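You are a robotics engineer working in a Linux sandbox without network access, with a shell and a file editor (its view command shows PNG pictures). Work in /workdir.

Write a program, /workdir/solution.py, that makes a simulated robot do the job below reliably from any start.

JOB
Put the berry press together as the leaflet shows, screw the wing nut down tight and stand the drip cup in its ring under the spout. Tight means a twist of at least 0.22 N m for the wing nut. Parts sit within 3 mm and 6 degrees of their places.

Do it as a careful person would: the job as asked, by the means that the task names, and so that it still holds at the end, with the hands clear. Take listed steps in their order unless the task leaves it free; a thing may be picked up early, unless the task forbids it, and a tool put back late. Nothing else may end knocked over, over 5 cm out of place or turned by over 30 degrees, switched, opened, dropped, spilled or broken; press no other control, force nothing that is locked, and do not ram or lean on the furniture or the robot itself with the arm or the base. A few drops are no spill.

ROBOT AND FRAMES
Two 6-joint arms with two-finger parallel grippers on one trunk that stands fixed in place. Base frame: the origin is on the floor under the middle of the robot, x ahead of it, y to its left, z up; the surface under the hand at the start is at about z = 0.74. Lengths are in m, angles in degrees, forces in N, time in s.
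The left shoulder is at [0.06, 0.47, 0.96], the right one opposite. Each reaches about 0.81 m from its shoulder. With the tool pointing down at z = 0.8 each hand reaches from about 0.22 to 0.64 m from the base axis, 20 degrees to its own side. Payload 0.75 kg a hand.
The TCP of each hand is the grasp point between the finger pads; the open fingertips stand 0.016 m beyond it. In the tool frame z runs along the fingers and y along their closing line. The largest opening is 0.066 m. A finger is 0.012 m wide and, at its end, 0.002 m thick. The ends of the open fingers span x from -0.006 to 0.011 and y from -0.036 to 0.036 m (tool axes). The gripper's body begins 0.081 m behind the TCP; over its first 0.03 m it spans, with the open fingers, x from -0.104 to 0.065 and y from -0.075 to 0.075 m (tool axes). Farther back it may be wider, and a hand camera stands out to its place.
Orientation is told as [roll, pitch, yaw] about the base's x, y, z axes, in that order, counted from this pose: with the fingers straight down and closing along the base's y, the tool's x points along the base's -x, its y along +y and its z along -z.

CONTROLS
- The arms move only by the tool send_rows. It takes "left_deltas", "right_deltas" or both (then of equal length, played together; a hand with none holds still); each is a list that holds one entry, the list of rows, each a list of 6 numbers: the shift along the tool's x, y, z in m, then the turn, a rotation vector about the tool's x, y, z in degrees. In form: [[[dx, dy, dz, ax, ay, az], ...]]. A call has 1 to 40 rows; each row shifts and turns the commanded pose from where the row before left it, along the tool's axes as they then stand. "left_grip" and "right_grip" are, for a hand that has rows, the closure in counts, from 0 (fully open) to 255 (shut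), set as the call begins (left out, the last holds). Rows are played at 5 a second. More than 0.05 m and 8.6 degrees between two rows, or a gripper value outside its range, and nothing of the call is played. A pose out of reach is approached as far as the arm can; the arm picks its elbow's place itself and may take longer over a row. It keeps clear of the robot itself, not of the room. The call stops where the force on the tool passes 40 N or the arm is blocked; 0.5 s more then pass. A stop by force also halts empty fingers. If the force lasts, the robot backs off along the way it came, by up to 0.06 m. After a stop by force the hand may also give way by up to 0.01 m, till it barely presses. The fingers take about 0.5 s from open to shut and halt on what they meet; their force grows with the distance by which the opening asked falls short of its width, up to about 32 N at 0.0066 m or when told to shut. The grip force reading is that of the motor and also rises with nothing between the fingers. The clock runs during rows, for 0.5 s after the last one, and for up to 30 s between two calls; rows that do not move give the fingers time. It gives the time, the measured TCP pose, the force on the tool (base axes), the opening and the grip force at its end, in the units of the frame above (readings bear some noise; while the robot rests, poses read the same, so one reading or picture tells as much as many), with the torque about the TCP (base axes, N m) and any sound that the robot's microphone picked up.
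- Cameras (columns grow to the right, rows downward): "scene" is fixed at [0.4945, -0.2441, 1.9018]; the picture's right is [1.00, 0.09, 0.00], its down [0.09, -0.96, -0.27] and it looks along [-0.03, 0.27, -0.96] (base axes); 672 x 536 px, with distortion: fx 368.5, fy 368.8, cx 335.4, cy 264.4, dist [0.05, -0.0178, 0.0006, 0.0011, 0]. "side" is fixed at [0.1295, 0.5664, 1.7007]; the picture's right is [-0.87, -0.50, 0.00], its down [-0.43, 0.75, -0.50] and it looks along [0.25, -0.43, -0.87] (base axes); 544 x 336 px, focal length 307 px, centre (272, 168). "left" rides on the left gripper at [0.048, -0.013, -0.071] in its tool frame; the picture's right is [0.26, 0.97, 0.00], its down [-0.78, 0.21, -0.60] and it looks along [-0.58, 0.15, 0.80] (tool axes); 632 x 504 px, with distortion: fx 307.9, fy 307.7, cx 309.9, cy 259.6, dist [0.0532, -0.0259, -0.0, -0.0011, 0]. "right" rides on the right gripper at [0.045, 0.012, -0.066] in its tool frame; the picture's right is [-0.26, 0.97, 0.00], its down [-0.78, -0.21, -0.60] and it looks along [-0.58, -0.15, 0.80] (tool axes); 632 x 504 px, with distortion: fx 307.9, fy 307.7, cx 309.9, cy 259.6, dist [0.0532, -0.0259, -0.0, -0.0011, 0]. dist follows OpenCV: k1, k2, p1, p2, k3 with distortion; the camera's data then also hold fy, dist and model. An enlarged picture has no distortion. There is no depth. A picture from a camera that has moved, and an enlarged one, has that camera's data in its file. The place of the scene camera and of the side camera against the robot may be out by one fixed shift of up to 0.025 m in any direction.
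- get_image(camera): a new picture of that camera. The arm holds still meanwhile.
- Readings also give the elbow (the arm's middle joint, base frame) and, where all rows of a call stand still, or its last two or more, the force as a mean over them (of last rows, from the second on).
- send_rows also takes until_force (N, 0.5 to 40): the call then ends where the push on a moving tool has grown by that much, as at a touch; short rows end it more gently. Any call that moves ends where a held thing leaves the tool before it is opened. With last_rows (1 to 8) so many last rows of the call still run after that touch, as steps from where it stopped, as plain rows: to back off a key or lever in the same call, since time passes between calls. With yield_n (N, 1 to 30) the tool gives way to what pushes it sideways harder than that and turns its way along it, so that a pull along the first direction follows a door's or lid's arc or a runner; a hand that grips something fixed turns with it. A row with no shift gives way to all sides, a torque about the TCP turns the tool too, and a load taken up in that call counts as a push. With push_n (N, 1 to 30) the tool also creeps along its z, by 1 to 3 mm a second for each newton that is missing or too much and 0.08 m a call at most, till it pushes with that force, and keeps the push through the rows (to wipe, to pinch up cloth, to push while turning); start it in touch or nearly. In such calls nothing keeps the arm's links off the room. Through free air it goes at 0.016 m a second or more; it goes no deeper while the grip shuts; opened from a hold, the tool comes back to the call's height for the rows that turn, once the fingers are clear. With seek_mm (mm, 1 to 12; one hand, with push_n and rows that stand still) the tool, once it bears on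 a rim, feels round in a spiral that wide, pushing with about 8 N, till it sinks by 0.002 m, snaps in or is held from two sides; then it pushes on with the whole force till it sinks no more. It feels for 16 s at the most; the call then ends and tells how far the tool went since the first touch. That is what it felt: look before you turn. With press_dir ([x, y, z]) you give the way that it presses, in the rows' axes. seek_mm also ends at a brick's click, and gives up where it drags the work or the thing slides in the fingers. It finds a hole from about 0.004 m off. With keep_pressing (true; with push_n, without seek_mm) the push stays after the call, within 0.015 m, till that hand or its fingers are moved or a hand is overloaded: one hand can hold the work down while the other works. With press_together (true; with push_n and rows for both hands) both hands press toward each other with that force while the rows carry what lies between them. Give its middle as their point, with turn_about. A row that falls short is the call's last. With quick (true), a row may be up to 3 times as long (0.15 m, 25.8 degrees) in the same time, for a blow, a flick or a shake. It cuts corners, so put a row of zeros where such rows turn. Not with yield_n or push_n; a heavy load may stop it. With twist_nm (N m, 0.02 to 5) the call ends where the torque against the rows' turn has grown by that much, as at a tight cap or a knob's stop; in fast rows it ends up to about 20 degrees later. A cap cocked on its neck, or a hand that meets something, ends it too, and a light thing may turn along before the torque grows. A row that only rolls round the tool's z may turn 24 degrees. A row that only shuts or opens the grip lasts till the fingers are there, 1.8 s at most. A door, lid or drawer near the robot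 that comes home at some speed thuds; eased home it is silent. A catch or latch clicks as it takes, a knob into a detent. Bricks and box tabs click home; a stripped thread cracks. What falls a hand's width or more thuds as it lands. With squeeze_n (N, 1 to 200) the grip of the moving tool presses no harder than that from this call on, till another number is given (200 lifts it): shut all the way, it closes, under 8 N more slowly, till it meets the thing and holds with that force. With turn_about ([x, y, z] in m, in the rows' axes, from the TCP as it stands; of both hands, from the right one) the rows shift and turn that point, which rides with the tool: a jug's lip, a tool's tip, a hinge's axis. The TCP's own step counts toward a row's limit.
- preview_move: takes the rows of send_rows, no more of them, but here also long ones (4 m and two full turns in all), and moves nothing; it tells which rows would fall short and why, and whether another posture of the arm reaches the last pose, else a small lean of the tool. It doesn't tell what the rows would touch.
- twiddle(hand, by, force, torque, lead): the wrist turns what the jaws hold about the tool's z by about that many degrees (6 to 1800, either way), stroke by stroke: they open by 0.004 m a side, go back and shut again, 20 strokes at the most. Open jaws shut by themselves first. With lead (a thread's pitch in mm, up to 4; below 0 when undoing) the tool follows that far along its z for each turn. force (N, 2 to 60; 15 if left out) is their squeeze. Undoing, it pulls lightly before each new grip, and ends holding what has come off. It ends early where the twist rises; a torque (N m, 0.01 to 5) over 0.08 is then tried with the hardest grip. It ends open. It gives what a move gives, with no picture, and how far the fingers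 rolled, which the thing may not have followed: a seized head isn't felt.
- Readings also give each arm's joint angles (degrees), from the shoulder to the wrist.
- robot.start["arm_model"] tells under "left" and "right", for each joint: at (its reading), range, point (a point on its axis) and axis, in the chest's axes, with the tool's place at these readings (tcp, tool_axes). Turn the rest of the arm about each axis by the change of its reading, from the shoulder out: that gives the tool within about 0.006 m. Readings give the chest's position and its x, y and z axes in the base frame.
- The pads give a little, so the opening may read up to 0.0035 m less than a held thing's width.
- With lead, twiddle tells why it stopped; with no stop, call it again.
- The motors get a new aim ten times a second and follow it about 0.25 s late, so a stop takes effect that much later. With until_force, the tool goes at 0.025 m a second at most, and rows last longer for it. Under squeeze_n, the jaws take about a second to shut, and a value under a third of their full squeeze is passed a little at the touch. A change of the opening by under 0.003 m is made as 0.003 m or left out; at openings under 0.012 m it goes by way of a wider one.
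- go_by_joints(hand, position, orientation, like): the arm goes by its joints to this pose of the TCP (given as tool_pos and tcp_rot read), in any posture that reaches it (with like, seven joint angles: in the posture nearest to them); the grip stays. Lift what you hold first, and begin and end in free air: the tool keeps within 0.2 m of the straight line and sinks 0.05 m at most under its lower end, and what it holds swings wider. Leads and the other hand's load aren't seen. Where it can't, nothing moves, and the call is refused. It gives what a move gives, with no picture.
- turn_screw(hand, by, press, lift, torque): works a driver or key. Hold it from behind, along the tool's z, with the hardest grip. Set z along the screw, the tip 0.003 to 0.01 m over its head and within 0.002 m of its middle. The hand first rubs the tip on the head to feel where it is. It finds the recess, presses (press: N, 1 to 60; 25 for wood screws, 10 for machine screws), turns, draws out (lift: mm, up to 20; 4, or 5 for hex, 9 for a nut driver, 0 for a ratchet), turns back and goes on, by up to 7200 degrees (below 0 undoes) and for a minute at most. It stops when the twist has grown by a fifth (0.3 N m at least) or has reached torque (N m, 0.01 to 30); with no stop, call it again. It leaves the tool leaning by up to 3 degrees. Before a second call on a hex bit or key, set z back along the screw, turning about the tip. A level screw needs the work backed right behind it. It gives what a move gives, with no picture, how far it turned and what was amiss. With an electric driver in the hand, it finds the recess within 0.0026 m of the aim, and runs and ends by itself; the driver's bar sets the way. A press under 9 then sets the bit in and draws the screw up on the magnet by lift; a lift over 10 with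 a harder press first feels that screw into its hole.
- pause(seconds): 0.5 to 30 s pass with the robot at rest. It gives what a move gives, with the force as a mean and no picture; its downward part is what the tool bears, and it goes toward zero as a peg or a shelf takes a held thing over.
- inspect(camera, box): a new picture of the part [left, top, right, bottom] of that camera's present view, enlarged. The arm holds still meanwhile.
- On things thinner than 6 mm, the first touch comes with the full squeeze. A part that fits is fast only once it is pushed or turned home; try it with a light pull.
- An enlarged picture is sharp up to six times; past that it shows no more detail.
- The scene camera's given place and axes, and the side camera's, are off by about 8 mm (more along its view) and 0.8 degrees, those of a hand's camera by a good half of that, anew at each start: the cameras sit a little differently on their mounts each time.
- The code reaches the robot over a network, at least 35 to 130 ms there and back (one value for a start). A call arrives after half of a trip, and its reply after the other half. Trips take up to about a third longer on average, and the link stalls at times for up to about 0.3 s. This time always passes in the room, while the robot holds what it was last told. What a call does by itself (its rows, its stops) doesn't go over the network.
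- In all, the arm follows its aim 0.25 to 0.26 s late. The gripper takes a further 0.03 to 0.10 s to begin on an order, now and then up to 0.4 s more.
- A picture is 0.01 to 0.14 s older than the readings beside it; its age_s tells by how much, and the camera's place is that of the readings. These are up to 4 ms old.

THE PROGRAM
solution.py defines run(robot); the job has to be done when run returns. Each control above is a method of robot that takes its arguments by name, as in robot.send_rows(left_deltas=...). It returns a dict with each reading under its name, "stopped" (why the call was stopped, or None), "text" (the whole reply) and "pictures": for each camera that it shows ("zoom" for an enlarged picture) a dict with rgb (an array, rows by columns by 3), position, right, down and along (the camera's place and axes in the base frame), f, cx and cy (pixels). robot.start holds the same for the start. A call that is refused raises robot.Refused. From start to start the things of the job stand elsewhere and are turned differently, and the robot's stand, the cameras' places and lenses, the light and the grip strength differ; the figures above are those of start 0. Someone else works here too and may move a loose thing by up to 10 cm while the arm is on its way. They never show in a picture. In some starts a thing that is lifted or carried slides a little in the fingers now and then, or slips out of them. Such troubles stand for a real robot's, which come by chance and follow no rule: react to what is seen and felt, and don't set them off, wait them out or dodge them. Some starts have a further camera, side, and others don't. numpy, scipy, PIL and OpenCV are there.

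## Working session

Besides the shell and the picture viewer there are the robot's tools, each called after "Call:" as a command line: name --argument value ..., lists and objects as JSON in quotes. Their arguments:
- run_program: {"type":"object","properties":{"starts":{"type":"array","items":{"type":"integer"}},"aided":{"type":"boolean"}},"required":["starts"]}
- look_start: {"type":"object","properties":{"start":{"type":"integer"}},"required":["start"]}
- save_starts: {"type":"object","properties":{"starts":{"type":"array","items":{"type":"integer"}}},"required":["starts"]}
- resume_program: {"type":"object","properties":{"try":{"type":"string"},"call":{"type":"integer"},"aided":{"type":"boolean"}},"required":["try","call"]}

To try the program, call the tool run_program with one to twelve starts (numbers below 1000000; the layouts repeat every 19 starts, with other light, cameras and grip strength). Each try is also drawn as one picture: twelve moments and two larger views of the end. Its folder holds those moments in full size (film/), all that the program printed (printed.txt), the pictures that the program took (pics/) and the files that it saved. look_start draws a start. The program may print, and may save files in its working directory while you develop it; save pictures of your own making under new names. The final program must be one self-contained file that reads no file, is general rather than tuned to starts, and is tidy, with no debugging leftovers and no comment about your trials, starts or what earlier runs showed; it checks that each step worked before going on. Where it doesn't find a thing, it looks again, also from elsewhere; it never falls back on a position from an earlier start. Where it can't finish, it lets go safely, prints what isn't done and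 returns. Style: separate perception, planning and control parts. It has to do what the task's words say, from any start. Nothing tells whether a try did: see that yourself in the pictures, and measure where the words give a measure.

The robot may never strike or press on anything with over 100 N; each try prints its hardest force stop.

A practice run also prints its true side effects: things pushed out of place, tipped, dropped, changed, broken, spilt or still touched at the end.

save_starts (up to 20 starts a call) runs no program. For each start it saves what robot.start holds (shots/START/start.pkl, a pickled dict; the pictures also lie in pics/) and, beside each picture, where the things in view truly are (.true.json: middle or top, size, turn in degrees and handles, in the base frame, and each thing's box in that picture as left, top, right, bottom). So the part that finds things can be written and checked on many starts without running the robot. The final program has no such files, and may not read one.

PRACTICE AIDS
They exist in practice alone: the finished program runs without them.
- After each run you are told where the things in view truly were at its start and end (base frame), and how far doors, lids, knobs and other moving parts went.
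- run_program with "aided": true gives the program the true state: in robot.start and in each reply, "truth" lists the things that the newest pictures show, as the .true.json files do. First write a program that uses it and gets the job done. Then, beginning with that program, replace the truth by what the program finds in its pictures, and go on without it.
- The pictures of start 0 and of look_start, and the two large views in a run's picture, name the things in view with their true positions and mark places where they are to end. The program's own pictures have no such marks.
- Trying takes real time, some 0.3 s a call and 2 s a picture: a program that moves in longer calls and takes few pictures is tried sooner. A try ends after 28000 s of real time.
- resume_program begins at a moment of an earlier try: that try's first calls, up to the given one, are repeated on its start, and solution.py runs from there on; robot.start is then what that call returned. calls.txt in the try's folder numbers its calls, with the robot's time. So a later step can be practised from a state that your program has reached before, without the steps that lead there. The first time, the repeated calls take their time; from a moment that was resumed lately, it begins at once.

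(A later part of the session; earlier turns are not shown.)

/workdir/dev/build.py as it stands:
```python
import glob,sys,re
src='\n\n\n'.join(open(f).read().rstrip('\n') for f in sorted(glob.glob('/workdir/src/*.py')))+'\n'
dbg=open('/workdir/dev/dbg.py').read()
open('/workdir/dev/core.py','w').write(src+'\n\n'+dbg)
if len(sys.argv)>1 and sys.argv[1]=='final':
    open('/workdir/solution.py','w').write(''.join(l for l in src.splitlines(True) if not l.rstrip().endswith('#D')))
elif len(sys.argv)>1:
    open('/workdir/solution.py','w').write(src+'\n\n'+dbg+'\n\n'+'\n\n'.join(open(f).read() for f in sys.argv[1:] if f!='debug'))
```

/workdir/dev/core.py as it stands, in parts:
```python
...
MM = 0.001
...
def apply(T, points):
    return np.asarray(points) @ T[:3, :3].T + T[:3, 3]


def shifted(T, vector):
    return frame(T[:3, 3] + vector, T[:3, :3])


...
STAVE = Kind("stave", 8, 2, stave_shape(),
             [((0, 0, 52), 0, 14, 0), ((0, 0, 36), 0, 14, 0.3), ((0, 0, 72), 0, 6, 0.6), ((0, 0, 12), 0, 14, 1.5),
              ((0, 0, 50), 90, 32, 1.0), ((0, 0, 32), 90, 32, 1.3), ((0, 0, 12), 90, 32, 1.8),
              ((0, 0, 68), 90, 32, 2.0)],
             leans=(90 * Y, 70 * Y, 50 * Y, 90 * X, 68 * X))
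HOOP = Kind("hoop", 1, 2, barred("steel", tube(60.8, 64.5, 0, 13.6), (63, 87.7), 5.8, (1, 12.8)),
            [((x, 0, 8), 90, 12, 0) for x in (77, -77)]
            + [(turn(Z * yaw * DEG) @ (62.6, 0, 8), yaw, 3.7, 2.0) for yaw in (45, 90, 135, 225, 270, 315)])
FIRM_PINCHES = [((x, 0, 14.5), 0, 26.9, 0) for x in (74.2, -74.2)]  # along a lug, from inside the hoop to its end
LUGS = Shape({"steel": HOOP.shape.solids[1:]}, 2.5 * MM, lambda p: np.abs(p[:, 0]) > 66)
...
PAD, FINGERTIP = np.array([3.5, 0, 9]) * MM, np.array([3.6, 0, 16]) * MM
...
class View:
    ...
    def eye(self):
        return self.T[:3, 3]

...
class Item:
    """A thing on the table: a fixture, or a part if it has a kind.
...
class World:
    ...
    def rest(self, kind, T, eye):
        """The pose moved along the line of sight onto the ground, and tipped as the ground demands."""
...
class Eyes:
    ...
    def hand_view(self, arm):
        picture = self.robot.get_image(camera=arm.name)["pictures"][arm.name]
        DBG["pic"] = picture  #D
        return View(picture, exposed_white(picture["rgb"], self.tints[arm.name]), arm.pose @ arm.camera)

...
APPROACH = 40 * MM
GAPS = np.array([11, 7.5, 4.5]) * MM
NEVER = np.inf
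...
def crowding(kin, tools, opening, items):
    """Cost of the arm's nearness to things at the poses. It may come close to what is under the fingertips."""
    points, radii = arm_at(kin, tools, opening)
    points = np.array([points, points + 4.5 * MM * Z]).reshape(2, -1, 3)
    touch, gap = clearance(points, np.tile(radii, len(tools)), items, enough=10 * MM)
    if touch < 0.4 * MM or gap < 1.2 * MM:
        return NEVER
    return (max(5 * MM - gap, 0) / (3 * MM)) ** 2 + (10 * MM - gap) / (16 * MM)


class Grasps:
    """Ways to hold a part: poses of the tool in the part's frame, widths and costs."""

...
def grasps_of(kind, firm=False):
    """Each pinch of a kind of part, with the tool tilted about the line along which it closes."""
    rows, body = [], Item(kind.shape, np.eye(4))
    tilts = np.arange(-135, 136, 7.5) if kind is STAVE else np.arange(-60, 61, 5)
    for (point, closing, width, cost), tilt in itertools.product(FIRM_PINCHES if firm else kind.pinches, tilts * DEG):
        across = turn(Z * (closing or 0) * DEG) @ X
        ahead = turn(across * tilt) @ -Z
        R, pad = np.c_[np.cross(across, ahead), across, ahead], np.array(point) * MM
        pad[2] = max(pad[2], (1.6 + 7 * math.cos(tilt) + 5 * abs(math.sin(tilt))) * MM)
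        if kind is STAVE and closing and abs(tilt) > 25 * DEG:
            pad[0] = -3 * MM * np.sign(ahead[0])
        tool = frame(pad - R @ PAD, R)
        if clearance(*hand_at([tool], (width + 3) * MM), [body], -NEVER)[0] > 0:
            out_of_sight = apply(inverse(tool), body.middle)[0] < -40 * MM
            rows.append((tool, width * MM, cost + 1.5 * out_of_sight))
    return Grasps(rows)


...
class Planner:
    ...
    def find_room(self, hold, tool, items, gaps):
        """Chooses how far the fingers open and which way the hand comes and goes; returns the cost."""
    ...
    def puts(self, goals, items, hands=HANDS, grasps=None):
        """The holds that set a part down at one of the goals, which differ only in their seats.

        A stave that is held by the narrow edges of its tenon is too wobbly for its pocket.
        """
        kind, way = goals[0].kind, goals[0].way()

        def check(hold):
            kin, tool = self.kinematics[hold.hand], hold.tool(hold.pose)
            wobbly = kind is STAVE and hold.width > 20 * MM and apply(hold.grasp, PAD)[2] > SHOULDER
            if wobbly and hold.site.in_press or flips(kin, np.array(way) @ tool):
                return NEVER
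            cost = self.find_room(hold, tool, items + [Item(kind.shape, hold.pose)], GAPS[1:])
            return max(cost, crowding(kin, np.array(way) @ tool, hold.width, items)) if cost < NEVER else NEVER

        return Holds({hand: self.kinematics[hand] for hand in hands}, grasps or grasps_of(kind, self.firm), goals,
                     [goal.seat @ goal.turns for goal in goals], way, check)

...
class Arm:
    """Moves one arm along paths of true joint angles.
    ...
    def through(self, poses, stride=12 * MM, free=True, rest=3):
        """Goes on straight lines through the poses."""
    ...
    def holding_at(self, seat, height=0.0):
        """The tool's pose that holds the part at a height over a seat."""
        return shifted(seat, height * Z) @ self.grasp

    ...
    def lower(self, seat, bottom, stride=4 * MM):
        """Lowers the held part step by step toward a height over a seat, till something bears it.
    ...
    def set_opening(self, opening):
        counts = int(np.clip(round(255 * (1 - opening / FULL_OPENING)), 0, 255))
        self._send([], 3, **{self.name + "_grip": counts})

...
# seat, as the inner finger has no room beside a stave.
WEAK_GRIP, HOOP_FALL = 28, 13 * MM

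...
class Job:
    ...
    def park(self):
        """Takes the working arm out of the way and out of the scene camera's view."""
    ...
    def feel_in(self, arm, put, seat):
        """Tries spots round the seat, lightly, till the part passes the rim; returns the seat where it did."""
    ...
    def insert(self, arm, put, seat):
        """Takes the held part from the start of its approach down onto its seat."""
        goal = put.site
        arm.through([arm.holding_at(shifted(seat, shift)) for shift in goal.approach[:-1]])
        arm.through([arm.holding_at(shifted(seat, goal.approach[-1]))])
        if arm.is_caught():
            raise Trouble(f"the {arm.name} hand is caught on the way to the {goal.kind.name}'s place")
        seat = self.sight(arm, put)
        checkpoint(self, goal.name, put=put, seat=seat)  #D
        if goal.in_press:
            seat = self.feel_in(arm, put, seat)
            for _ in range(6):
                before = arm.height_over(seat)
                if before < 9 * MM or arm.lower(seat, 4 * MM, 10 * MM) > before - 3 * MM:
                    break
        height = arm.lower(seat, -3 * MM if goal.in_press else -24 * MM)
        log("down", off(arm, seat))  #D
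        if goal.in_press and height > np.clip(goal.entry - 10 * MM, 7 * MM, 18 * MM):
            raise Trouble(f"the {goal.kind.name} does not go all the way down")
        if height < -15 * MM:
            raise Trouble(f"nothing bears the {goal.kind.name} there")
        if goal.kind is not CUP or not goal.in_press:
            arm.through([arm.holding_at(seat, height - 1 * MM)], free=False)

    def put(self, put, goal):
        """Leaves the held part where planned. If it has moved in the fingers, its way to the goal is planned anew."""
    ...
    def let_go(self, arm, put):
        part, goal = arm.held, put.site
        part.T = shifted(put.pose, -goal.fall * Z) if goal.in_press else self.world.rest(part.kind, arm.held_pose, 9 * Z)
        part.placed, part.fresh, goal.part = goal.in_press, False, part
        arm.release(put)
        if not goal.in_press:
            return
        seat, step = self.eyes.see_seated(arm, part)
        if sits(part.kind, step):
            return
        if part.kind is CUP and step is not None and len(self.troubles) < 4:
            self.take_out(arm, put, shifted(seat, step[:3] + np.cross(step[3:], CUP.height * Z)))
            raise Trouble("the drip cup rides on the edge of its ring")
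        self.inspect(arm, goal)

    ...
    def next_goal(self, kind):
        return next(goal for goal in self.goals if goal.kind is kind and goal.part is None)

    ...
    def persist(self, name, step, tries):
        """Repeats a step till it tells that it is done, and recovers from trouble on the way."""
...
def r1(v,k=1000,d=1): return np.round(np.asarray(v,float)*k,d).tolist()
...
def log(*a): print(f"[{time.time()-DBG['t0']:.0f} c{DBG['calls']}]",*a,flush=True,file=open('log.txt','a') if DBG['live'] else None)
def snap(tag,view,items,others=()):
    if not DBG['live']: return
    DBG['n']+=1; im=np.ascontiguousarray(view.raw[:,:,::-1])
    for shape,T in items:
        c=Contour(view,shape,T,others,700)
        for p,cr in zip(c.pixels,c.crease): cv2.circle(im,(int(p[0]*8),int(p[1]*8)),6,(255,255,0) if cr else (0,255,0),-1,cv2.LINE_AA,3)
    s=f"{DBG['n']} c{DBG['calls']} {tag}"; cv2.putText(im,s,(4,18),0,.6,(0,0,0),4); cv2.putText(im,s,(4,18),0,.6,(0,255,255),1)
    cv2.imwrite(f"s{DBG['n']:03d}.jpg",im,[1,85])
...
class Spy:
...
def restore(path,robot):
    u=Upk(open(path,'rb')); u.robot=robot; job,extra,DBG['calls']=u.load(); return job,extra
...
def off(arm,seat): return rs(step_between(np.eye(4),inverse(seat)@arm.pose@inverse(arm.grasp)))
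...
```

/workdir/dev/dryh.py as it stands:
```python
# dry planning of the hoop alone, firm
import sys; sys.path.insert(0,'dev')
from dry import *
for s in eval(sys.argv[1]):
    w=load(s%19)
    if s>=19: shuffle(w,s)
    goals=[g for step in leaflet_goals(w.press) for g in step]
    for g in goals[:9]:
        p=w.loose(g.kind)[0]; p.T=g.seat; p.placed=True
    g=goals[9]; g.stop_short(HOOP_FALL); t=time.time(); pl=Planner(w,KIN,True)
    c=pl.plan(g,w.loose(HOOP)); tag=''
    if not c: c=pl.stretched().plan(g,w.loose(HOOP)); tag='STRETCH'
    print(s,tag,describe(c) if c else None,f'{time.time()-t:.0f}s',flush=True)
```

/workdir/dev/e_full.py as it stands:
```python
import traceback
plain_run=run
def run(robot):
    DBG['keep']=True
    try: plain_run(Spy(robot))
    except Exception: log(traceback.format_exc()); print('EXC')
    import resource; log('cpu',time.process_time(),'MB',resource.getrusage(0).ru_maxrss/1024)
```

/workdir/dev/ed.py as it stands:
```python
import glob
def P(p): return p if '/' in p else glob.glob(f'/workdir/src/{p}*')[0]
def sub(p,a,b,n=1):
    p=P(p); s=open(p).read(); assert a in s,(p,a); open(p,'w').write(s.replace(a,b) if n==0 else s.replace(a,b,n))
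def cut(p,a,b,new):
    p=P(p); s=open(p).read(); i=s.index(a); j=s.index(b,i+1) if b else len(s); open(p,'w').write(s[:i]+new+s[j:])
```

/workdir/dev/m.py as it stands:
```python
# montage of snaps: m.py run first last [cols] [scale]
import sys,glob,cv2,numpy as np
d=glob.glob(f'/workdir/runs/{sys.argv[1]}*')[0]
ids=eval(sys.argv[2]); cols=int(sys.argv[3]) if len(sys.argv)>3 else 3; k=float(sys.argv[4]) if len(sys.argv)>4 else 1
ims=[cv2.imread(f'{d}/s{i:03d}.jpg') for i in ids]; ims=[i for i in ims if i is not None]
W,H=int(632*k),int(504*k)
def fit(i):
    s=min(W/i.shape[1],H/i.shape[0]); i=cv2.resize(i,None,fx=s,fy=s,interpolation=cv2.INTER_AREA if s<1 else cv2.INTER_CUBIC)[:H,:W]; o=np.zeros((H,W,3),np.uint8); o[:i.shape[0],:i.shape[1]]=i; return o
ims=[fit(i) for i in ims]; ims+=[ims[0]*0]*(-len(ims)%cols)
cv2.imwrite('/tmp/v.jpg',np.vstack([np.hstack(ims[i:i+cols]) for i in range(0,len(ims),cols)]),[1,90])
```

View /tmp/v.jpg

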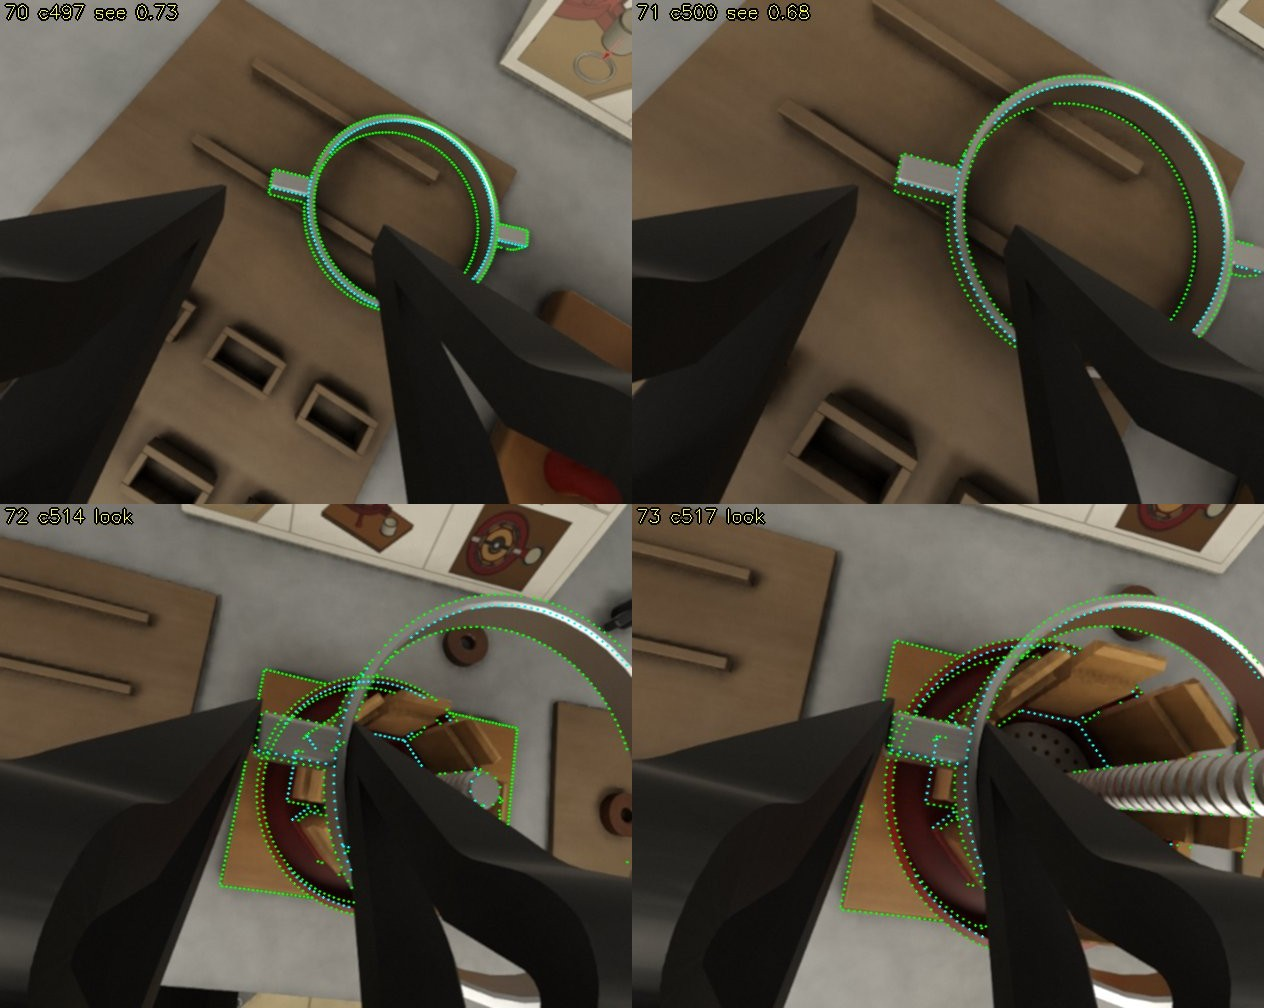

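```bash
cd /workdir; cat > dev/e_rel.py <<'E'
import traceback
def run(robot):
    job,ex=restore('/workdir/runs/065_start68/ck0517_hoop.pkl',Spy(robot)); put,seat=ex['put'],ex['seat']
    arm=job.arms[put.hand]
    def release(self,hold):
        def pic(tag):
            log(tag,off(self,seat),r1(self.force,1),r1([self.opening]))
            snap(tag,job.eyes.hand_view(self),[])
        pic('before'); self.held=None
        self.set_opening(hold.opening); pic('opened')
        for k in range(4):
            self.through([shifted(self.aimed_pose, APPROACH/4 * hold.room)], free=False); pic('back')
    Arm.release=release
    try:
        goal=put.site
        seat=job.feel_in(arm,put,seat)
        height=arm.lower(seat,-3*MM); log('down',off(arm,seat))
        arm.through([arm.holding_at(seat, height - 1 * MM)], free=False)
        job.let_go(arm,put)
    except Exception: log(traceback.format_exc()); print('EXC')
E
python3 dev/build.py dev/e_rel.py
```

```text
(no output)
```

Call:
resume_program --try "065_start68" --call 517

```text
start 68: the program ran to its end; ended at 1068 s after 20 calls; force stops 0; side effects: none; picture: runs/066_start68/film.png
truly, at the start (base frame, m): sieve disc middle [0.331, -0.441, 0.759], turned -87.0 degrees; basket stave middle [0.448, 0.377, 0.779], turned 117.0 degrees; basket stave middle [0.52, 0.278, 0.787], turned 64.0 degrees; basket stave middle [0.533, 0.324, 0.779], turned -132.0 degrees; basket stave middle [0.293, 0.176, 0.787], turned 164.0 degrees; basket stave middle [0.355, 0.218, 0.787], turned 34.0 degrees; basket stave middle [0.454, 0.243, 0.787], turned 25.0 degrees; basket stave middle [0.65, 0.012, 0.779], turned 151.0 degrees; basket stave middle [0.586, -0.072, 0.779], turned 107.0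 degrees; steel hoop middle [0.524, 0.095, 0.761], turned 112.0 degrees; press plate middle [0.351, -0.633, 0.777], turned 13.0 degrees; spacer block middle [0.471, -0.455, 0.753], turned 61.0 degrees; spacer block middle [0.63, -0.242, 0.745], turned -140.0 degrees; thrust washer middle [0.448, -0.583, 0.76], turned -87.0 degrees; drip cup middle [0.507, -0.553, 0.765], turned 96.0 degrees; wing nut middle [0.724, -0.455, 0.752], turned 131.0 degrees
truly, at the end (base frame, m): sieve disc middle [0.439, -0.13, 0.825], turned -95.0 degrees; basket stave middle [0.477, -0.091, 0.853], turned -134.0 degrees; basket stave middle [0.493, -0.13, 0.853], turned -180.0 degrees; basket stave middle [0.383, -0.13, 0.853], turned -180.0 degrees; basket stave middle [0.399, -0.091, 0.853], turned -45.0 degrees; basket stave middle [0.438, -0.077, 0.853], turned 90.0 degrees; basket stave middle [0.438, -0.185, 0.853], turned 90.0 degrees; basket stave middle [0.477, -0.169, 0.853], turned 135.0 degrees; basket stave middle [0.399, -0.169, 0.853], turned -135.0 degrees; steel hoop middle [0.438, -0.131, 0.881], turned 90.0 degrees; press plate middle [0.351, -0.633, 0.777], turned 13.0 degrees; spacer block middle [0.471, -0.455, 0.753], turned 61.0 degrees; spacer block middle [0.63, -0.242, 0.745], turned -140.0 degrees; thrust washer middle [0.448, -0.583, 0.76], turned -87.0 degrees; drip cup middle [0.507, -0.553, 0.765], turned 96.0 degrees; wing nut middle [0.724, -0.455, 0.752], turned 131.0 degrees
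```

```bash
cd /workdir; cut -c1-200 runs/066_start68/log.txt; python3 dev/m.py 066_start68 "[1,2,3,4,5,6]" 3 0.7
```

```text
[444 c520] try 0 [0.1, 1.8, 13.9]mm [0.6, -0.5, 0.4]deg
[445 c521]    lower [3.0, 1.6] 3.5
[446 c522]    lower [0.0, 0.6] 3.7
[448 c523]    lower [-3.0, -0.7] 2.8
[448 c523] in 0 [0.1, 0.2, -3.7]mm [-0.2, 0.3, 0.0]deg
[449 c524]    lower [-3.0, -0.9] -0.9
[449 c524] down [0.1, 0.1, -3.9]mm [-0.2, 0.3, -0.1]deg
[450 c525] before [1.4, 0.5, -3.7]mm [-0.1, -0.2, -0.1]deg [-0.3, 0.3, 1.3] [27.0]
[452 c527] opened [0.1, 3.0, -3.4]mm [0.1, -0.3, 0.5]deg [-5.6, 12.1, 1.3] [41.6]
[453 c529] back [2.1, -6.7, 2.7]mm [0.1, -0.2, 0.3]deg [7.2, -13.7, -2.5] [42.1]
[454 c531] back [2.4, -12.2, 11.9]mm [0.1, -0.5, 0.2]deg [8.8, -18.0, -1.5] [42.1]
[455 c533] back [2.0, -20.3, 19.2]mm [0.1, -0.6, 0.1]deg [8.3, -17.0, -1.9] [42.1]
[456 c535] back [1.2, -26.4, 25.6]mm [0.1, -0.6, 0.2]deg [7.1, -17.5, -1.1] [42.1]
[458 c537] press 0.81 0.32 [2.7, -0.6, 1.7]mm [0.1, -0.7, -0.1]deg [0.15, 0.16, 0.21]
[458 c537] seated 0.57 0.59 0.62 [-0.2, -0.1, 0.9]mm [-0.9, -0.3, 0.3]deg
```

View /tmp/v.jpg

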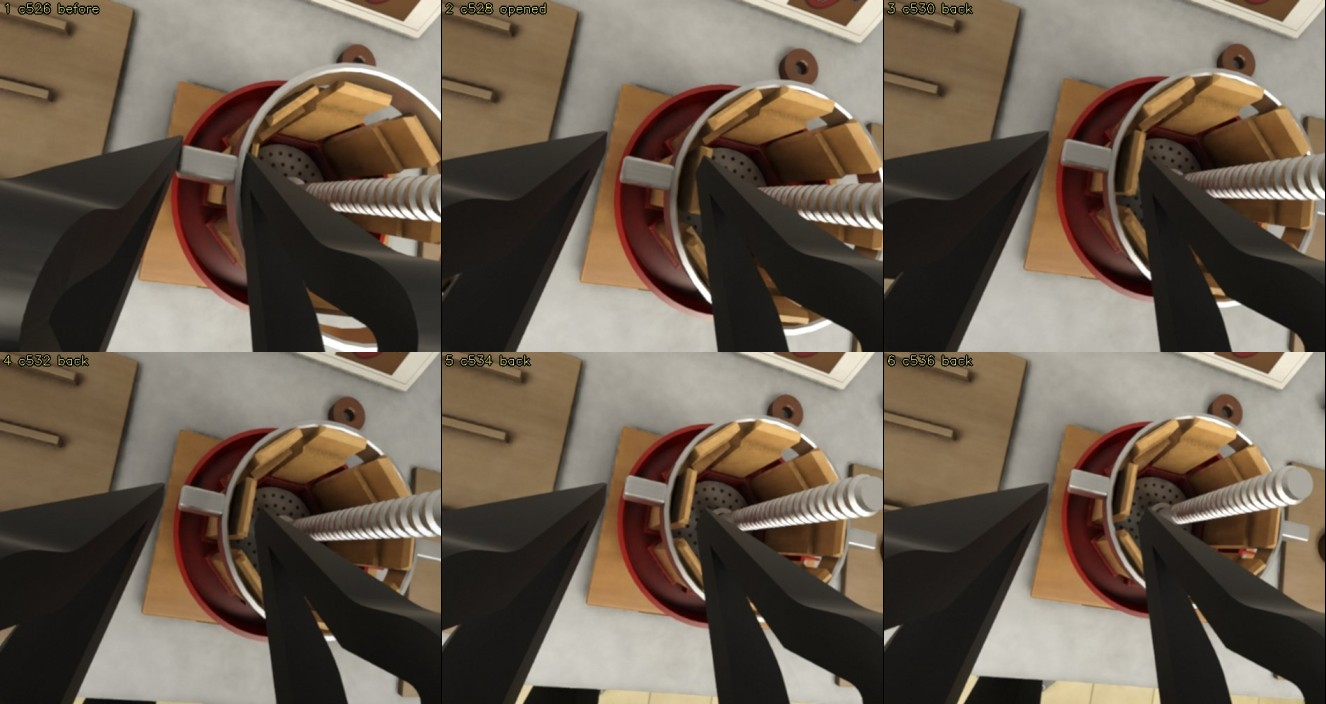

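```bash
cd /workdir; python3 - <<'E'
import sys; sys.path.insert(0,'dev')
from ed import *
sub('42','''                return NEVER
            cost = self.find_room(hold, tool, items + [Item(kind.shape, hold.pose)], GAPS[1:])
''','''                return NEVER
            if hold.site.fall:
                hold.opening, hold.room = hold.width + 5 * MM, Z
                return crowding(kin, np.array([np.eye(4), *way]) @ tool, hold.opening, items)
            cost = self.find_room(hold, tool, items + [Item(kind.shape, hold.pose)], GAPS[1:])
''')
sub('42','''        A stave that is held by the narrow edges of its tenon is too wobbly for its pocket.
''','''        A stave that is held by the narrow edges of its tenon is too wobbly for its pocket. From a part that is
        left to fall, the fingers barely open and go straight up.
''')
sub('60','''            arm.through([arm.holding_at(seat, height - 1 * MM)], free=False)
''','''            arm.through([arm.holding_at(seat, 0 if goal.fall else height - 1 * MM)], free=False)
''')
sub('60','''        part.placed, part.fresh, goal.part = goal.in_press, False, part
''','''        part.placed, part.fresh, goal.part = goal.in_press, False, part
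        log("release", off(arm, put.pose), r1(apply(arm.grasp, FINGERTIP)))  #D
''')
E
cat > dev/e_rel.py <<'E'
import traceback
WEAK_GRIP=99
def run(robot):
    job,ex=restore('/workdir/runs/065_start68/ck0517_hoop.pkl',Spy(robot)); put,seat=ex['put'],ex['seat']
    arm=job.arms[put.hand]; put.opening,put.room=put.width+5*MM,Z
    def release(self,hold):
        def pic(tag):
            log(tag,off(self,seat),r1(self.force,1),r1([self.opening]))
            snap(tag,job.eyes.hand_view(self),[])
        pic('before'); self.held=None
        self.set_opening(hold.opening); pic('opened')
        self.through([shifted(self.aimed_pose, APPROACH * hold.room)], free=False); pic('back')
    Arm.release=release
    try:
        goal=put.site
        seat=job.feel_in(arm,put,seat)
        height=arm.lower(seat,-3*MM); log('down',off(arm,seat))
        arm.through([arm.holding_at(seat, 0)], free=False)
        job.let_go(arm,put)
    except Exception: log(traceback.format_exc()); print('EXC')
E
python3 dev/build.py dev/e_rel.py
```

```text
(no output)
```

Call:
resume_program --try "065_start68" --call 517

```text
start 68: the program ran to its end; ended at 1075 s after 20 calls; force stops 0; side effects: none; picture: runs/067_start68/film.png
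truly, at the start (base frame, m): sieve disc middle [0.331, -0.441, 0.759], turned -87.0 degrees; basket stave middle [0.448, 0.377, 0.779], turned 117.0 degrees; basket stave middle [0.52, 0.278, 0.787], turned 64.0 degrees; basket stave middle [0.533, 0.324, 0.779], turned -132.0 degrees; basket stave middle [0.293, 0.176, 0.787], turned 164.0 degrees; basket stave middle [0.355, 0.218, 0.787], turned 34.0 degrees; basket stave middle [0.454, 0.243, 0.787], turned 25.0 degrees; basket stave middle [0.65, 0.012, 0.779], turned 151.0 degrees; basket stave middle [0.586, -0.072, 0.779], turned 107.0 degrees; steel hoop middle [0.524, 0.095, 0.761], turned 112.0 degrees; press plate middle [0.351, -0.633, 0.777], turned 13.0 degrees; spacer block middle [0.471, -0.455, 0.753], turned 61.0 degrees; spacer block middle [0.63, -0.242, 0.745], turned -140.0 degrees; thrust washer middle [0.448, -0.583, 0.76], turned -87.0 degrees; drip cup middle [0.507, -0.553, 0.765], turned 96.0 degrees; wing nut middle [0.724, -0.455, 0.752], turned 131.0 degrees
truly, at the end (base frame, m): sieve disc middle [0.439, -0.13, 0.825], turned -95.0 degrees; basket stave middle [0.477, -0.091, 0.853], turned -134.0 degrees; basket stave middle [0.493, -0.13, 0.853], turned 180.0 degrees; basket stave middle [0.383, -0.13, 0.853], turned -180.0 degrees; basket stave middle [0.399, -0.091, 0.853], turned -45.0 degrees; basket stave middle [0.438, -0.075, 0.853], turned 90.0 degrees; basket stave middle [0.438, -0.184, 0.853], turned 90.0 degrees; basket stave middle [0.477, -0.169, 0.853], turned 135.0 degrees; basket stave middle [0.399, -0.169, 0.853], turned -136.0 degrees; steel hoop middle [0.438, -0.13, 0.881], turned 91.0 degrees; press plate middle [0.351, -0.633, 0.777], turned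 13.0 degrees; spacer block middle [0.471, -0.455, 0.753], turned 61.0 degrees; spacer block middle [0.63, -0.242, 0.745], turned -140.0 degrees; thrust washer middle [0.448, -0.583, 0.76], turned -87.0 degrees; drip cup middle [0.507, -0.553, 0.765], turned 96.0 degrees; wing nut middle [0.724, -0.455, 0.752], turned 131.0 degrees
```

```bash
cd /workdir; cut -c1-200 runs/067_start68/log.txt; python3 dev/m.py 067_start68 "[1,2,3]" 3 0.7
```

```text
[2 c520] try 0 [-0.6, -1.0, 5.7]mm [-0.0, 0.3, -0.4]deg
[3 c521]    lower [3.0, 4.9] -0.6
[4 c522]    lower [0.0, 6.5] 3.0
[5 c523]    lower [-3.0, 5.7] 3.1
[8 c526] try 1 [0.1, 1.1, 6.3]mm [-0.1, 0.0, 0.2]deg
[9 c527]    lower [3.0, 0.1] 2.7
[10 c528]    lower [0.0, -1.7] 0.5
[11 c529]    lower [-3.0, -1.5] 1.3
[11 c529] in 1 [-1.2, 1.8, -4.5]mm [0.2, -0.0, 0.3]deg
[12 c530]    lower [-3.0, -1.8] -0.1
[12 c530] down [-1.2, 1.7, -4.8]mm [0.2, -0.0, 0.3]deg
[13 c531] release [-0.2, 2.6, 3.0]mm [0.8, 0.1, 0.3]deg [-75.0, 4.2, 12.3]
[13 c531] before [-0.7, 1.4, 1.6]mm [0.1, 0.1, 0.3]deg [2.7, -5.3, -5.1] [27.0]
[14 c533] opened [-0.1, 2.4, 5.6]mm [0.2, -0.7, 0.9]deg [2.3, -5.4, -3.2] [32.0]
[15 c535] back [0.0, 2.1, 43.9]mm [0.2, -0.7, 0.8]deg [1.2, -0.6, -4.7] [32.0]
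[16 c537] press 0.68 0.32 [2.8, -1.1, 1.6]mm [0.1, -0.6, -0.1]deg [0.15, 0.18, 0.27]
[16 c537] seated 0.66 0.68 0.58 [-0.4, 0.5, 0.5]mm [-0.7, -0.3, 0.9]deg
```

View /tmp/v.jpg

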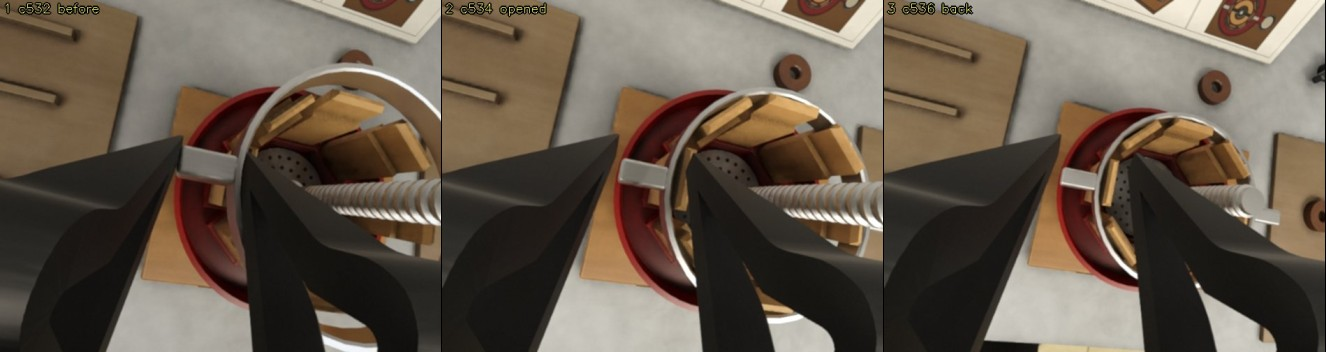

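```bash
cd /workdir; python3 - <<'E'
import sys; sys.path.insert(0,'dev')
from ed import *
sub('20','((x, 0, 14.5), 0, 26.9, 0)','((x, 0, 13), 0, 26.9, 0)')
sub('42','hold.width + 5 * MM, Z','hold.width + 4.5 * MM, Z')
sub('60','''        height = arm.lower(seat, -3 * MM if goal.in_press else -24 * MM)
''','''        bottom = -3 * MM if goal.in_press else -24 * MM
        height = arm.lower(seat, bottom)
''')
sub('60','0 if goal.fall else height - 1 * MM)]','max(height - 1 * MM, bottom))]')
E
export OMP_NUM_THREADS=1; python3 dev/build.py; timeout 500 python3 dev/dryh.py "range(57)" | cut -c1-150
cat > dev/e_rel.py <<'E'
import traceback
WEAK_GRIP=99
def run(robot):
    job,ex=restore('/workdir/runs/065_start68/ck0491_before_hoop.pkl',Spy(robot))
    goal=job.next_goal(HOOP)
    try:
        job.persist(goal.name, functools.partial(job.advance, goal), 20)
        job.park()
    except Exception: log(traceback.format_exc()); print('EXC')
E
python3 dev/build.py dev/e_rel.py
```

```text
0  at[48,34]:l 0.1 w27z13 t6 o49 > hoop:l 0.4 w27z13 t5 o31 up 0s
1  at[58,30]:l 0.1 w27z13 t7 o49 > hoop:l 0.4 w27z13 t15 o31 up 0s
2  at[49,40]:l 0.0 w27z13 t-4 o49 > hoop:l 0.3 w27z13 t5 o31 up 0s
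3  at[47,48]:l 0.0 w27z13 t10 o49 > hoop:l 0.3 w27z13 t-0 o31 0s
4  at[53,41]:l 0.0 w27z13 t0 o49 > hoop:l 0.3 w27z13 t0 o31 0s
5  at[54,59]:l 0.0 w27z13 t6 o49 > hoop:l 0.3 w27z13 t0 o31 0s
6  at[51,48]:l 0.0 w27z13 t5 o49 > hoop:l 0.3 w27z13 t-0 o31 0s
7  at[57,32]:l 0.0 w27z13 t13 o49 > hoop:l 0.4 w27z13 t10 o31 up 0s
8  at[66,27]:l 1.1 w27z13 t28 sk-13 o55 > hoop:l 0.9 w27z13 t25 o31 up 0s
9  at[52,14]:l 1.3 w27z13 t34 sk13 o55 > hoop:l 1.0 w27z13 t40 o31 up 0s
10  at[53,41]:l 0.0 w27z13 t1 o49 > hoop:l 0.3 w27z13 t-0 o31 0s
11  at[53,9]:l 1.5 w27z13 t-53 o49 > hoop:l 2.4 w27z13 t-50 o31 up 0s
12  at[57,44]:l 0.0 w27z13 t5 o49 > hoop:l 0.3 w27z13 t-0 o31 0s
13  at[58,42]:l 0.0 w27z13 t-3 o49 > hoop:l 0.4 w27z13 t10 o31 up 0s
14  at[53,50]:l 0.0 w27z13 t7 o49 > hoop:l 0.3 w27z13 t-0 o31 0s
15  at[56,19]:l 1.3 w27z13 t34 sk13 o55 > hoop:l 1.0 w27z13 t40 o31 up 0s
16  at[53,54]:l 0.0 w27z13 t8 o49 > hoop:l 0.3 w27z13 t0 o31 0s
17  at[52,32]:l 1.1 w27z13 t25 o49 up > hoop:l 1.7 w27z13 t25 o31 up 0s
18  at[59,34]:l 0.2 w27z13 t14 o49 > hoop:l 0.5 w27z13 t20 o31 up 0s
19  at[48,34]:l 0.1 w27z13 t6 o49 > hoop:l 0.4 w27z13 t5 o31 up 0s
20  at[58,30]:l 0.1 w27z13 t7 o49 > hoop:l 0.4 w27z13 t15 o31 up 0s
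21  at[49,40]:l 0.0 w27z13 t-4 o49 > hoop:l 0.3 w27z13 t5 o31 up 0s
22  at[47,48]:l 0.0 w27z13 t10 o49 > hoop:l 0.3 w27z13 t-0 o31 0s
23  at[53,41]:l 0.0 w27z13 t0 o49 > hoop:l 0.3 w27z13 t0 o31 0s
24  at[54,59]:l 0.0 w27z13 t6 o49 > hoop:l 0.3 w27z13 t0 o31 0s
25  at[51,48]:l 0.0 w27z13 t5 o49 > hoop:l 0.3 w27z13 t-0 o31 0s
26  at[49,32]:l 0.0 w27z13 t10 o49 > hoop:l 0.4 w27z13 t10 o31 up 0s
27  at[66,27]:l 1.1 w27z13 t28 sk-13 o55 > hoop:l 0.9 w27z13 t25 o31 up 0s
28  at[52,21]:l 0.5 w27z13 t35 o49 > hoop:l 1.0 w27z13 t35 o31 up 0s
29  at[53,41]:l 0.0 w27z13 t1 o49 > hoop:l 0.3 w27z13 t-0 o31 0s
30  at[53,9]:l 1.5 w27z13 t-53 o49 > hoop:l 2.4 w27z13 t-50 o31 up 0s
31  at[57,44]:l 0.0 w27z13 t5 o49 > hoop:l 0.3 w27z13 t-0 o31 0s
32  at[58,42]:l 0.0 w27z13 t-3 o49 > hoop:l 0.4 w27z13 t10 o31 up 0s
33  at[55,42]:l 0.0 w27z13 t-0 o49 > hoop:l 0.3 w27z13 t0 o31 0s
34  at[56,19]:l 1.3 w27z13 t34 sk13 o55 > hoop:l 1.0 w27z13 t40 o31 up 0s
35  at[53,54]:l 0.0 w27z13 t8 o49 > hoop:l 0.3 w27z13 t0 o31 0s
36  at[52,32]:l 1.1 w27z13 t25 o49 up > hoop:l 1.7 w27z13 t25 o31 up 0s
37  at[59,34]:l 0.2 w27z13 t14 o49 > hoop:l 0.5 w27z13 t20 o31 up 0s
38  at[48,34]:l 0.1 w27z13 t6 o49 > hoop:l 0.4 w27z13 t5 o31 up 0s
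39  at[53,32]:l 0.0 w27z13 t10 o49 > hoop:l 0.4 w27z13 t10 o31 up 0s
40  at[49,40]:l 0.0 w27z13 t-4 o49 > hoop:l 0.3 w27z13 t5 o31 up 0s
41  at[46,57]:l 0.0 w27z13 t0 o49 > hoop:l 0.3 w27z13 t0 o31 0s
42  at[53,41]:l 0.0 w27z13 t0 o49 > hoop:l 0.3 w27z13 t0 o31 0s
43  at[51,52]:l 0.0 w27z13 t0 o49 > hoop:l 0.3 w27z13 t0 o31 0s
44  at[54,40]:l 0.0 w27z13 t0 o49 > hoop:l 0.3 w27z13 t0 o31 0s
45  at[57,32]:l 0.0 w27z13 t13 o49 > hoop:l 0.4 w27z13 t10 o31 up 0s
46  at[66,27]:l 1.1 w27z13 t28 sk-13 o55 > hoop:l 0.9 w27z13 t25 o31 up 0s
47  at[55,21]:l 0.4 w27z13 t35 o49 > hoop:l 1.0 w27z13 t35 o31 up 0s
48  at[53,41]:l 0.0 w27z13 t1 o49 > hoop:l 0.3 w27z13 t-0 o31 0s
49  at[53,9]:l 1.5 w27z13 t-53 o49 > hoop:l 2.4 w27z13 t-50 o31 up 0s
50  at[57,44]:l 0.0 w27z13 t5 o49 > hoop:l 0.3 w27z13 t-0 o31 0s
51  at[58,42]:l 0.0 w27z13 t-3 o49 > hoop:l 0.4 w27z13 t10 o31 up 0s
52  at[53,43]:l 0.0 w27z13 t0 o49 > hoop:l 0.3 w27z13 t0 o31 0s
53  at[56,19]:l 1.3 w27z13 t34 sk13 o55 > hoop:l 1.0 w27z13 t40 o31 up 0s
54  at[50,51]:l 0.0 w27z13 t-0 o49 > hoop:l 0.3 w27z13 t-0 o31 0s
55  at[52,32]:l 1.1 w27z13 t25 o49 up > hoop:l 1.7 w27z13 t25 o31 up 0s
56  at[59,34]:l 0.2 w27z13 t14 o49 > hoop:l 0.5 w27z13 t20 o31 up 0s
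```

```bash
cd /workdir; python3 - <<'E'
import sys; sys.path.insert(0,'dev')
from ed import *
sub('42','''    tilts = np.arange(-135, 136, 7.5) if kind is STAVE else np.arange(-60, 61, 5)
''','''    tilts = np.arange(-135, 136, 7.5) if kind is STAVE else np.arange(-40, 41, 5) if firm else np.arange(-60, 61, 5)
''')
E
export OMP_NUM_THREADS=1; python3 dev/build.py; timeout 500 python3 dev/dryh.py "[8,9,11,15,17]+list(range(11+19*3,11+19*16,19))+list(range(9+19*3,9+19*12,19))+list(range(8+19*3,8+19*12,19))" | cut -c1-200
```

```text
8  at[66,27]:l 1.1 w27z13 t28 sk-13 o55 > hoop:l 0.9 w27z13 t25 o31 up 0s
9  at[52,14]:l 1.3 w27z13 t34 sk13 o55 > hoop:l 1.0 w27z13 t40 o31 up 0s
11 STRETCH None 0s
15  at[56,19]:l 1.3 w27z13 t34 sk13 o55 > hoop:l 1.0 w27z13 t40 o31 up 0s
17  at[52,32]:l 1.1 w27z13 t25 o49 up > hoop:l 1.7 w27z13 t25 o31 up 0s
68 STRETCH None 0s
87 STRETCH None 1s
106 STRETCH None 1s
125 STRETCH None 1s
144 STRETCH None 1s
163 STRETCH None 1s
182 STRETCH None 0s
201 STRETCH None 2s
220 STRETCH None 0s
239 STRETCH None 0s
258 STRETCH None 0s
277 STRETCH None 0s
296  at[49,4]:r 0.6 w27z13 t40 o49 > hoop:r 1.0 w27z13 t40 o31 up 0s
66  at[52,14]:l 1.3 w27z13 t34 sk13 o55 > hoop:l 1.0 w27z13 t40 o31 up 0s
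85  at[52,20]:l 0.3 w27z13 t30 o49 > hoop:l 1.1 w27z13 t30 o31 up 0s
104  at[49,9]:l 1.0 w27z13 t30 sk-13 o55 > hoop:l 1.1 w27z13 t30 o31 up 0s
123  at[54,22]:l 0.4 w27z13 t35 o49 > hoop:l 1.0 w27z13 t35 o31 up 0s
142  at[52,14]:l 1.3 w27z13 t34 sk13 o55 > hoop:l 1.0 w27z13 t40 o31 up 0s
161  at[55,21]:l 0.4 w27z13 t35 o49 > hoop:l 1.0 w27z13 t35 o31 up 0s
180  at[49,7]:l 0.4 w27z13 t35 o49 > hoop:l 1.0 w27z13 t35 o31 up 0s
199  at[52,14]:l 1.3 w27z13 t34 sk13 o55 > hoop:l 1.0 w27z13 t40 o31 up 0s
218  at[52,14]:l 1.3 w27z13 t34 sk13 o55 > hoop:l 1.0 w27z13 t40 o31 up 0s
65  at[66,27]:l 1.1 w27z13 t28 sk-13 o55 > hoop:l 0.9 w27z13 t25 o31 up 0s
84  at[64,31]:l 0.4 w27z13 t30 o49 > hoop:l 0.8 w27z13 t30 o31 up 0s
103  at[66,27]:l 1.1 w27z13 t28 sk-13 o55 > hoop:l 0.9 w27z13 t25 o31 up 0s
122  at[66,27]:l 1.1 w27z13 t28 sk-13 o55 > hoop:l 0.9 w27z13 t25 o31 up 0s
141  at[66,27]:l 1.1 w27z13 t28 sk-13 o55 > hoop:l 0.9 w27z13 t25 o31 up 0s
160  at[66,27]:l 1.1 w27z13 t28 sk-13 o55 > hoop:l 0.9 w27z13 t25 o31 up 0s
179  at[66,27]:l 1.1 w27z13 t28 sk-13 o55 > hoop:l 0.9 w27z13 t25 o31 up 0s
198  at[66,27]:l 1.1 w27z13 t28 sk-13 o55 > hoop:l 0.9 w27z13 t25 o31 up 0s
217  at[66,27]:l 1.1 w27z13 t28 sk-13 o55 > hoop:l 0.9 w27z13 t25 o31 up 0s
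```

```bash
cd /workdir; python3 - <<'E'
import sys; sys.path.insert(0,'dev')
from ed import *
sub('42','''np.arange(-40, 41, 5) if firm else ''','')
sub('20','((x, 0, 13), 0, 26.9, 0)','((x, 0, 13.5), 0, 26.9, 0)')
sub('60','28, 13 * MM','28, 13.5 * MM')
E
export OMP_NUM_THREADS=1; python3 dev/build.py; timeout 500 python3 dev/dryh.py "list(range(11,11+19*12,19))" | cut -c1-200; python3 dev/build.py dev/e_rel.py
```

```text
11  at[53,9]:l 1.1 w27z14 t48 o49 > hoop:l 1.9 w27z14 t45 o31 up 0s
30  at[53,9]:l 1.1 w27z14 t48 o49 > hoop:l 1.9 w27z14 t45 o31 up 0s
49  at[53,9]:l 1.1 w27z14 t48 o49 > hoop:l 1.9 w27z14 t45 o31 up 0s
68  at[53,9]:l 1.1 w27z14 t48 o49 > hoop:l 1.9 w27z14 t45 o31 up 0s
87  at[53,9]:l 1.1 w27z14 t48 o49 > hoop:l 1.9 w27z14 t45 o31 up 0s
106  at[53,9]:l 1.1 w27z14 t48 o49 > hoop:l 1.9 w27z14 t45 o31 up 0s
125  at[53,9]:l 1.1 w27z14 t48 o49 > hoop:l 1.9 w27z14 t45 o31 up 0s
144  at[53,9]:l 1.1 w27z14 t48 o49 > hoop:l 1.9 w27z14 t45 o31 up 0s
163  at[53,9]:l 1.1 w27z14 t48 o49 > hoop:l 1.9 w27z14 t45 o31 up 0s
182  at[50,15]:l 0.7 w27z14 t45 o49 > hoop:l 1.9 w27z14 t45 o31 up 0s
201  at[49,4]:l 0.8 w27z14 t45 o49 > hoop:l 1.9 w27z14 t45 o31 up 1s
220  at[55,16]:l 1.2 w27z14 t45 o49 > hoop:l 1.9 w27z14 t45 o31 up 0s
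```

Call:
resume_program --try "065_start68" --call 491

```text
start 68: the program ran to its end; ended at 1086 s after 45 calls; force stops 0; side effects: none; picture: runs/068_start68/film.png
truly, at the start (base frame, m): sieve disc middle [0.331, -0.441, 0.759], turned -87.0 degrees; basket stave middle [0.448, 0.377, 0.779], turned 117.0 degrees; basket stave middle [0.52, 0.278, 0.787], turned 64.0 degrees; basket stave middle [0.533, 0.324, 0.779], turned -132.0 degrees; basket stave middle [0.293, 0.176, 0.787], turned 164.0 degrees; basket stave middle [0.355, 0.218, 0.787], turned 34.0 degrees; basket stave middle [0.454, 0.243, 0.787], turned 25.0 degrees; basket stave middle [0.65, 0.012, 0.779], turned 151.0 degrees; basket stave middle [0.586, -0.072, 0.779], turned 107.0 degrees; steel hoop middle [0.524, 0.095, 0.761], turned 112.0 degrees; press plate middle [0.351, -0.633, 0.777], turned 13.0 degrees; spacer block middle [0.471, -0.455, 0.753], turned 61.0 degrees; spacer block middle [0.63, -0.242, 0.745], turned -140.0 degrees; thrust washer middle [0.448, -0.583, 0.76], turned -87.0 degrees; drip cup middle [0.507, -0.553, 0.765], turned 96.0 degrees; wing nut middle [0.724, -0.455, 0.752], turned 131.0 degrees
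truly, at the end (base frame, m): sieve disc middle [0.439, -0.13, 0.825], turned -95.0 degrees; basket stave middle [0.477, -0.091, 0.853], turned -135.0 degrees; basket stave middle [0.492, -0.13, 0.853], turned 180.0 degrees; basket stave middle [0.383, -0.13, 0.853], turned -180.0 degrees; basket stave middle [0.399, -0.091, 0.853], turned -45.0 degrees; basket stave middle [0.438, -0.076, 0.853], turned 90.0 degrees; basket stave middle [0.438, -0.185, 0.853], turned 90.0 degrees; basket stave middle [0.476, -0.169, 0.853], turned 135.0 degrees; basket stave middle [0.399, -0.169, 0.853], turned -135.0 degrees; steel hoop middle [0.436, -0.129, 0.881], turned 90.0 degrees; press plate middle [0.351, -0.633, 0.777], turned 13.0 degrees; spacer block middle [0.471, -0.455, 0.753], turned 61.0 degrees; spacer block middle [0.63, -0.242, 0.745], turned -140.0 degrees; thrust washer middle [0.448, -0.583, 0.76], turned -87.0 degrees; drip cup middle [0.507, -0.553, 0.765], turned 96.0 degrees; wing nut middle [0.724, -0.455, 0.752], turned 131.0 degrees
```

```bash
cd /workdir; cut -c1-200 runs/068_start68/log.txt
```

```text
[403 c491] ===== at[53,10]:l 1.1 w27z14 t48 o49 > hoop:l 2.1 w27z14 t45 o31 up
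[408 c495]   miss left [-5.9, -17.3, 0.3] [2.1, -0.6, 0.5, -1.1, 0.3, 0.7] [-1.8, -0.0, 0.2, 1.5, -0.7, -1.0] [-52.0, 31.0, 87.0, 52.0, 67.0, 66.0]
[410 c497] see hoop 0.72 0.83 [0.5, 0.5, 3.1]mm [-0.5, 0.3, -0.2]deg
[410 c497] chain at[53,10]:l 1.0 w27z14 t47 o49 > hoop:l 2.1 w27z14 t45 o31 up
[412 c500] see hoop 0.71 0.76 [-0.1, 0.0, -0.6]mm [-0.1, -0.3, -0.1]deg
[414 c503] at part [-0.8, 0.2, 0.0] [0.14, 0.05, 0.23] [-5.5, 5.3, 3.5]
[415 c505] closed [27.0, 26.9] [0.14, 0.03, 0.12] [-3.2, 3.2, 3.0] 19.7
[418 c507] held 0.58 0.64 [0.8, 0.5, 1.8]mm [0.2, 1.7, -0.7]deg [0.25, 0.07, 0.44]
[424 c511] held 0.58 0.63 [0.2, -0.0, -0.1]mm [0.2, -0.1, 0.1]deg [0.19, 0.11, 0.44]
[427 c514] held 0.59 0.63 [0.0, -0.0, 0.0]mm [0.0, 0.0, 0.0]deg [0.2, 0.12, 0.45]
[427 c514] press 0.74 0.31 [2.9, -1.2, 2.0]mm [-0.0, -0.6, -0.0]deg [0.15, 0.13, 0.22]
[427 c514] slip [-0.4, -0.1, 0.4]mm [-1.6, 0.1, -0.7]deg
[431 c517] held 0.55 0.59 [-0.0, -0.3, -0.6]mm [0.6, -1.8, 0.2]deg [0.22, 0.13, 0.47]
[431 c517] press 0.75 0.26 [2.8, -0.7, 1.8]mm [0.0, -0.7, 0.0]deg [0.14, 0.17, 0.24]
[434 c520] try 0 [-0.4, -0.5, 3.4]mm [-0.1, -0.1, -0.1]deg
[434 c521]    lower [2.7, 1.0] 1.7
[435 c522]    lower [-0.2, 4.0] 1.7
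[436 c523]    lower [-3.0, 5.2] 2.8
[439 c526] try 1 [1.9, 0.1, 11.6]mm [0.2, -0.4, 0.0]deg
[440 c527]    lower [2.7, -5.2] 1.5
[441 c528]    lower [-0.2, -3.0] 1.5
[443 c529]    lower [-3.0, -3.8] 2.1
[443 c529] in 1 [-1.3, -2.3, -6.8]mm [-0.3, 0.3, -0.2]deg
[444 c530]    lower [-3.0, -3.9] -1.3
[444 c530] down [-1.3, -2.3, -6.9]mm [-0.3, 0.3, -0.2]deg
[445 c531] release [-0.5, -1.2, -5.5]mm [0.4, 0.4, -0.1]deg [-74.3, 5.3, 7.8]
[448 c534] press 0.76 0.28 [2.4, -0.8, 1.7]mm [0.1, -0.6, -0.1]deg [0.14, 0.18, 0.23]
[448 c534] seated 0.55 0.61 0.58 [-1.5, 1.2, 0.5]mm [-0.9, -0.4, -0.0]deg
```

```bash
cd /workdir; python3 - <<'E'
import sys; sys.path.insert(0,'dev')
from ed import *
sub('60','''        part.T = shifted(put.pose, -goal.fall * Z) if goal.in_press else self.world.rest(part.kind, arm.held_pose, 9 * Z)
''','''        settled = shifted(put.pose, -goal.fall * Z)
        part.T = settled if goal.in_press else self.world.rest(part.kind, arm.held_pose, 9 * Z)
''')
E
(echo "WEAK_GRIP=99"; cat dev/e_full.py) > dev/e_fullfirm.py; python3 dev/build.py dev/e_fullfirm.py
```

```text
(no output)
```

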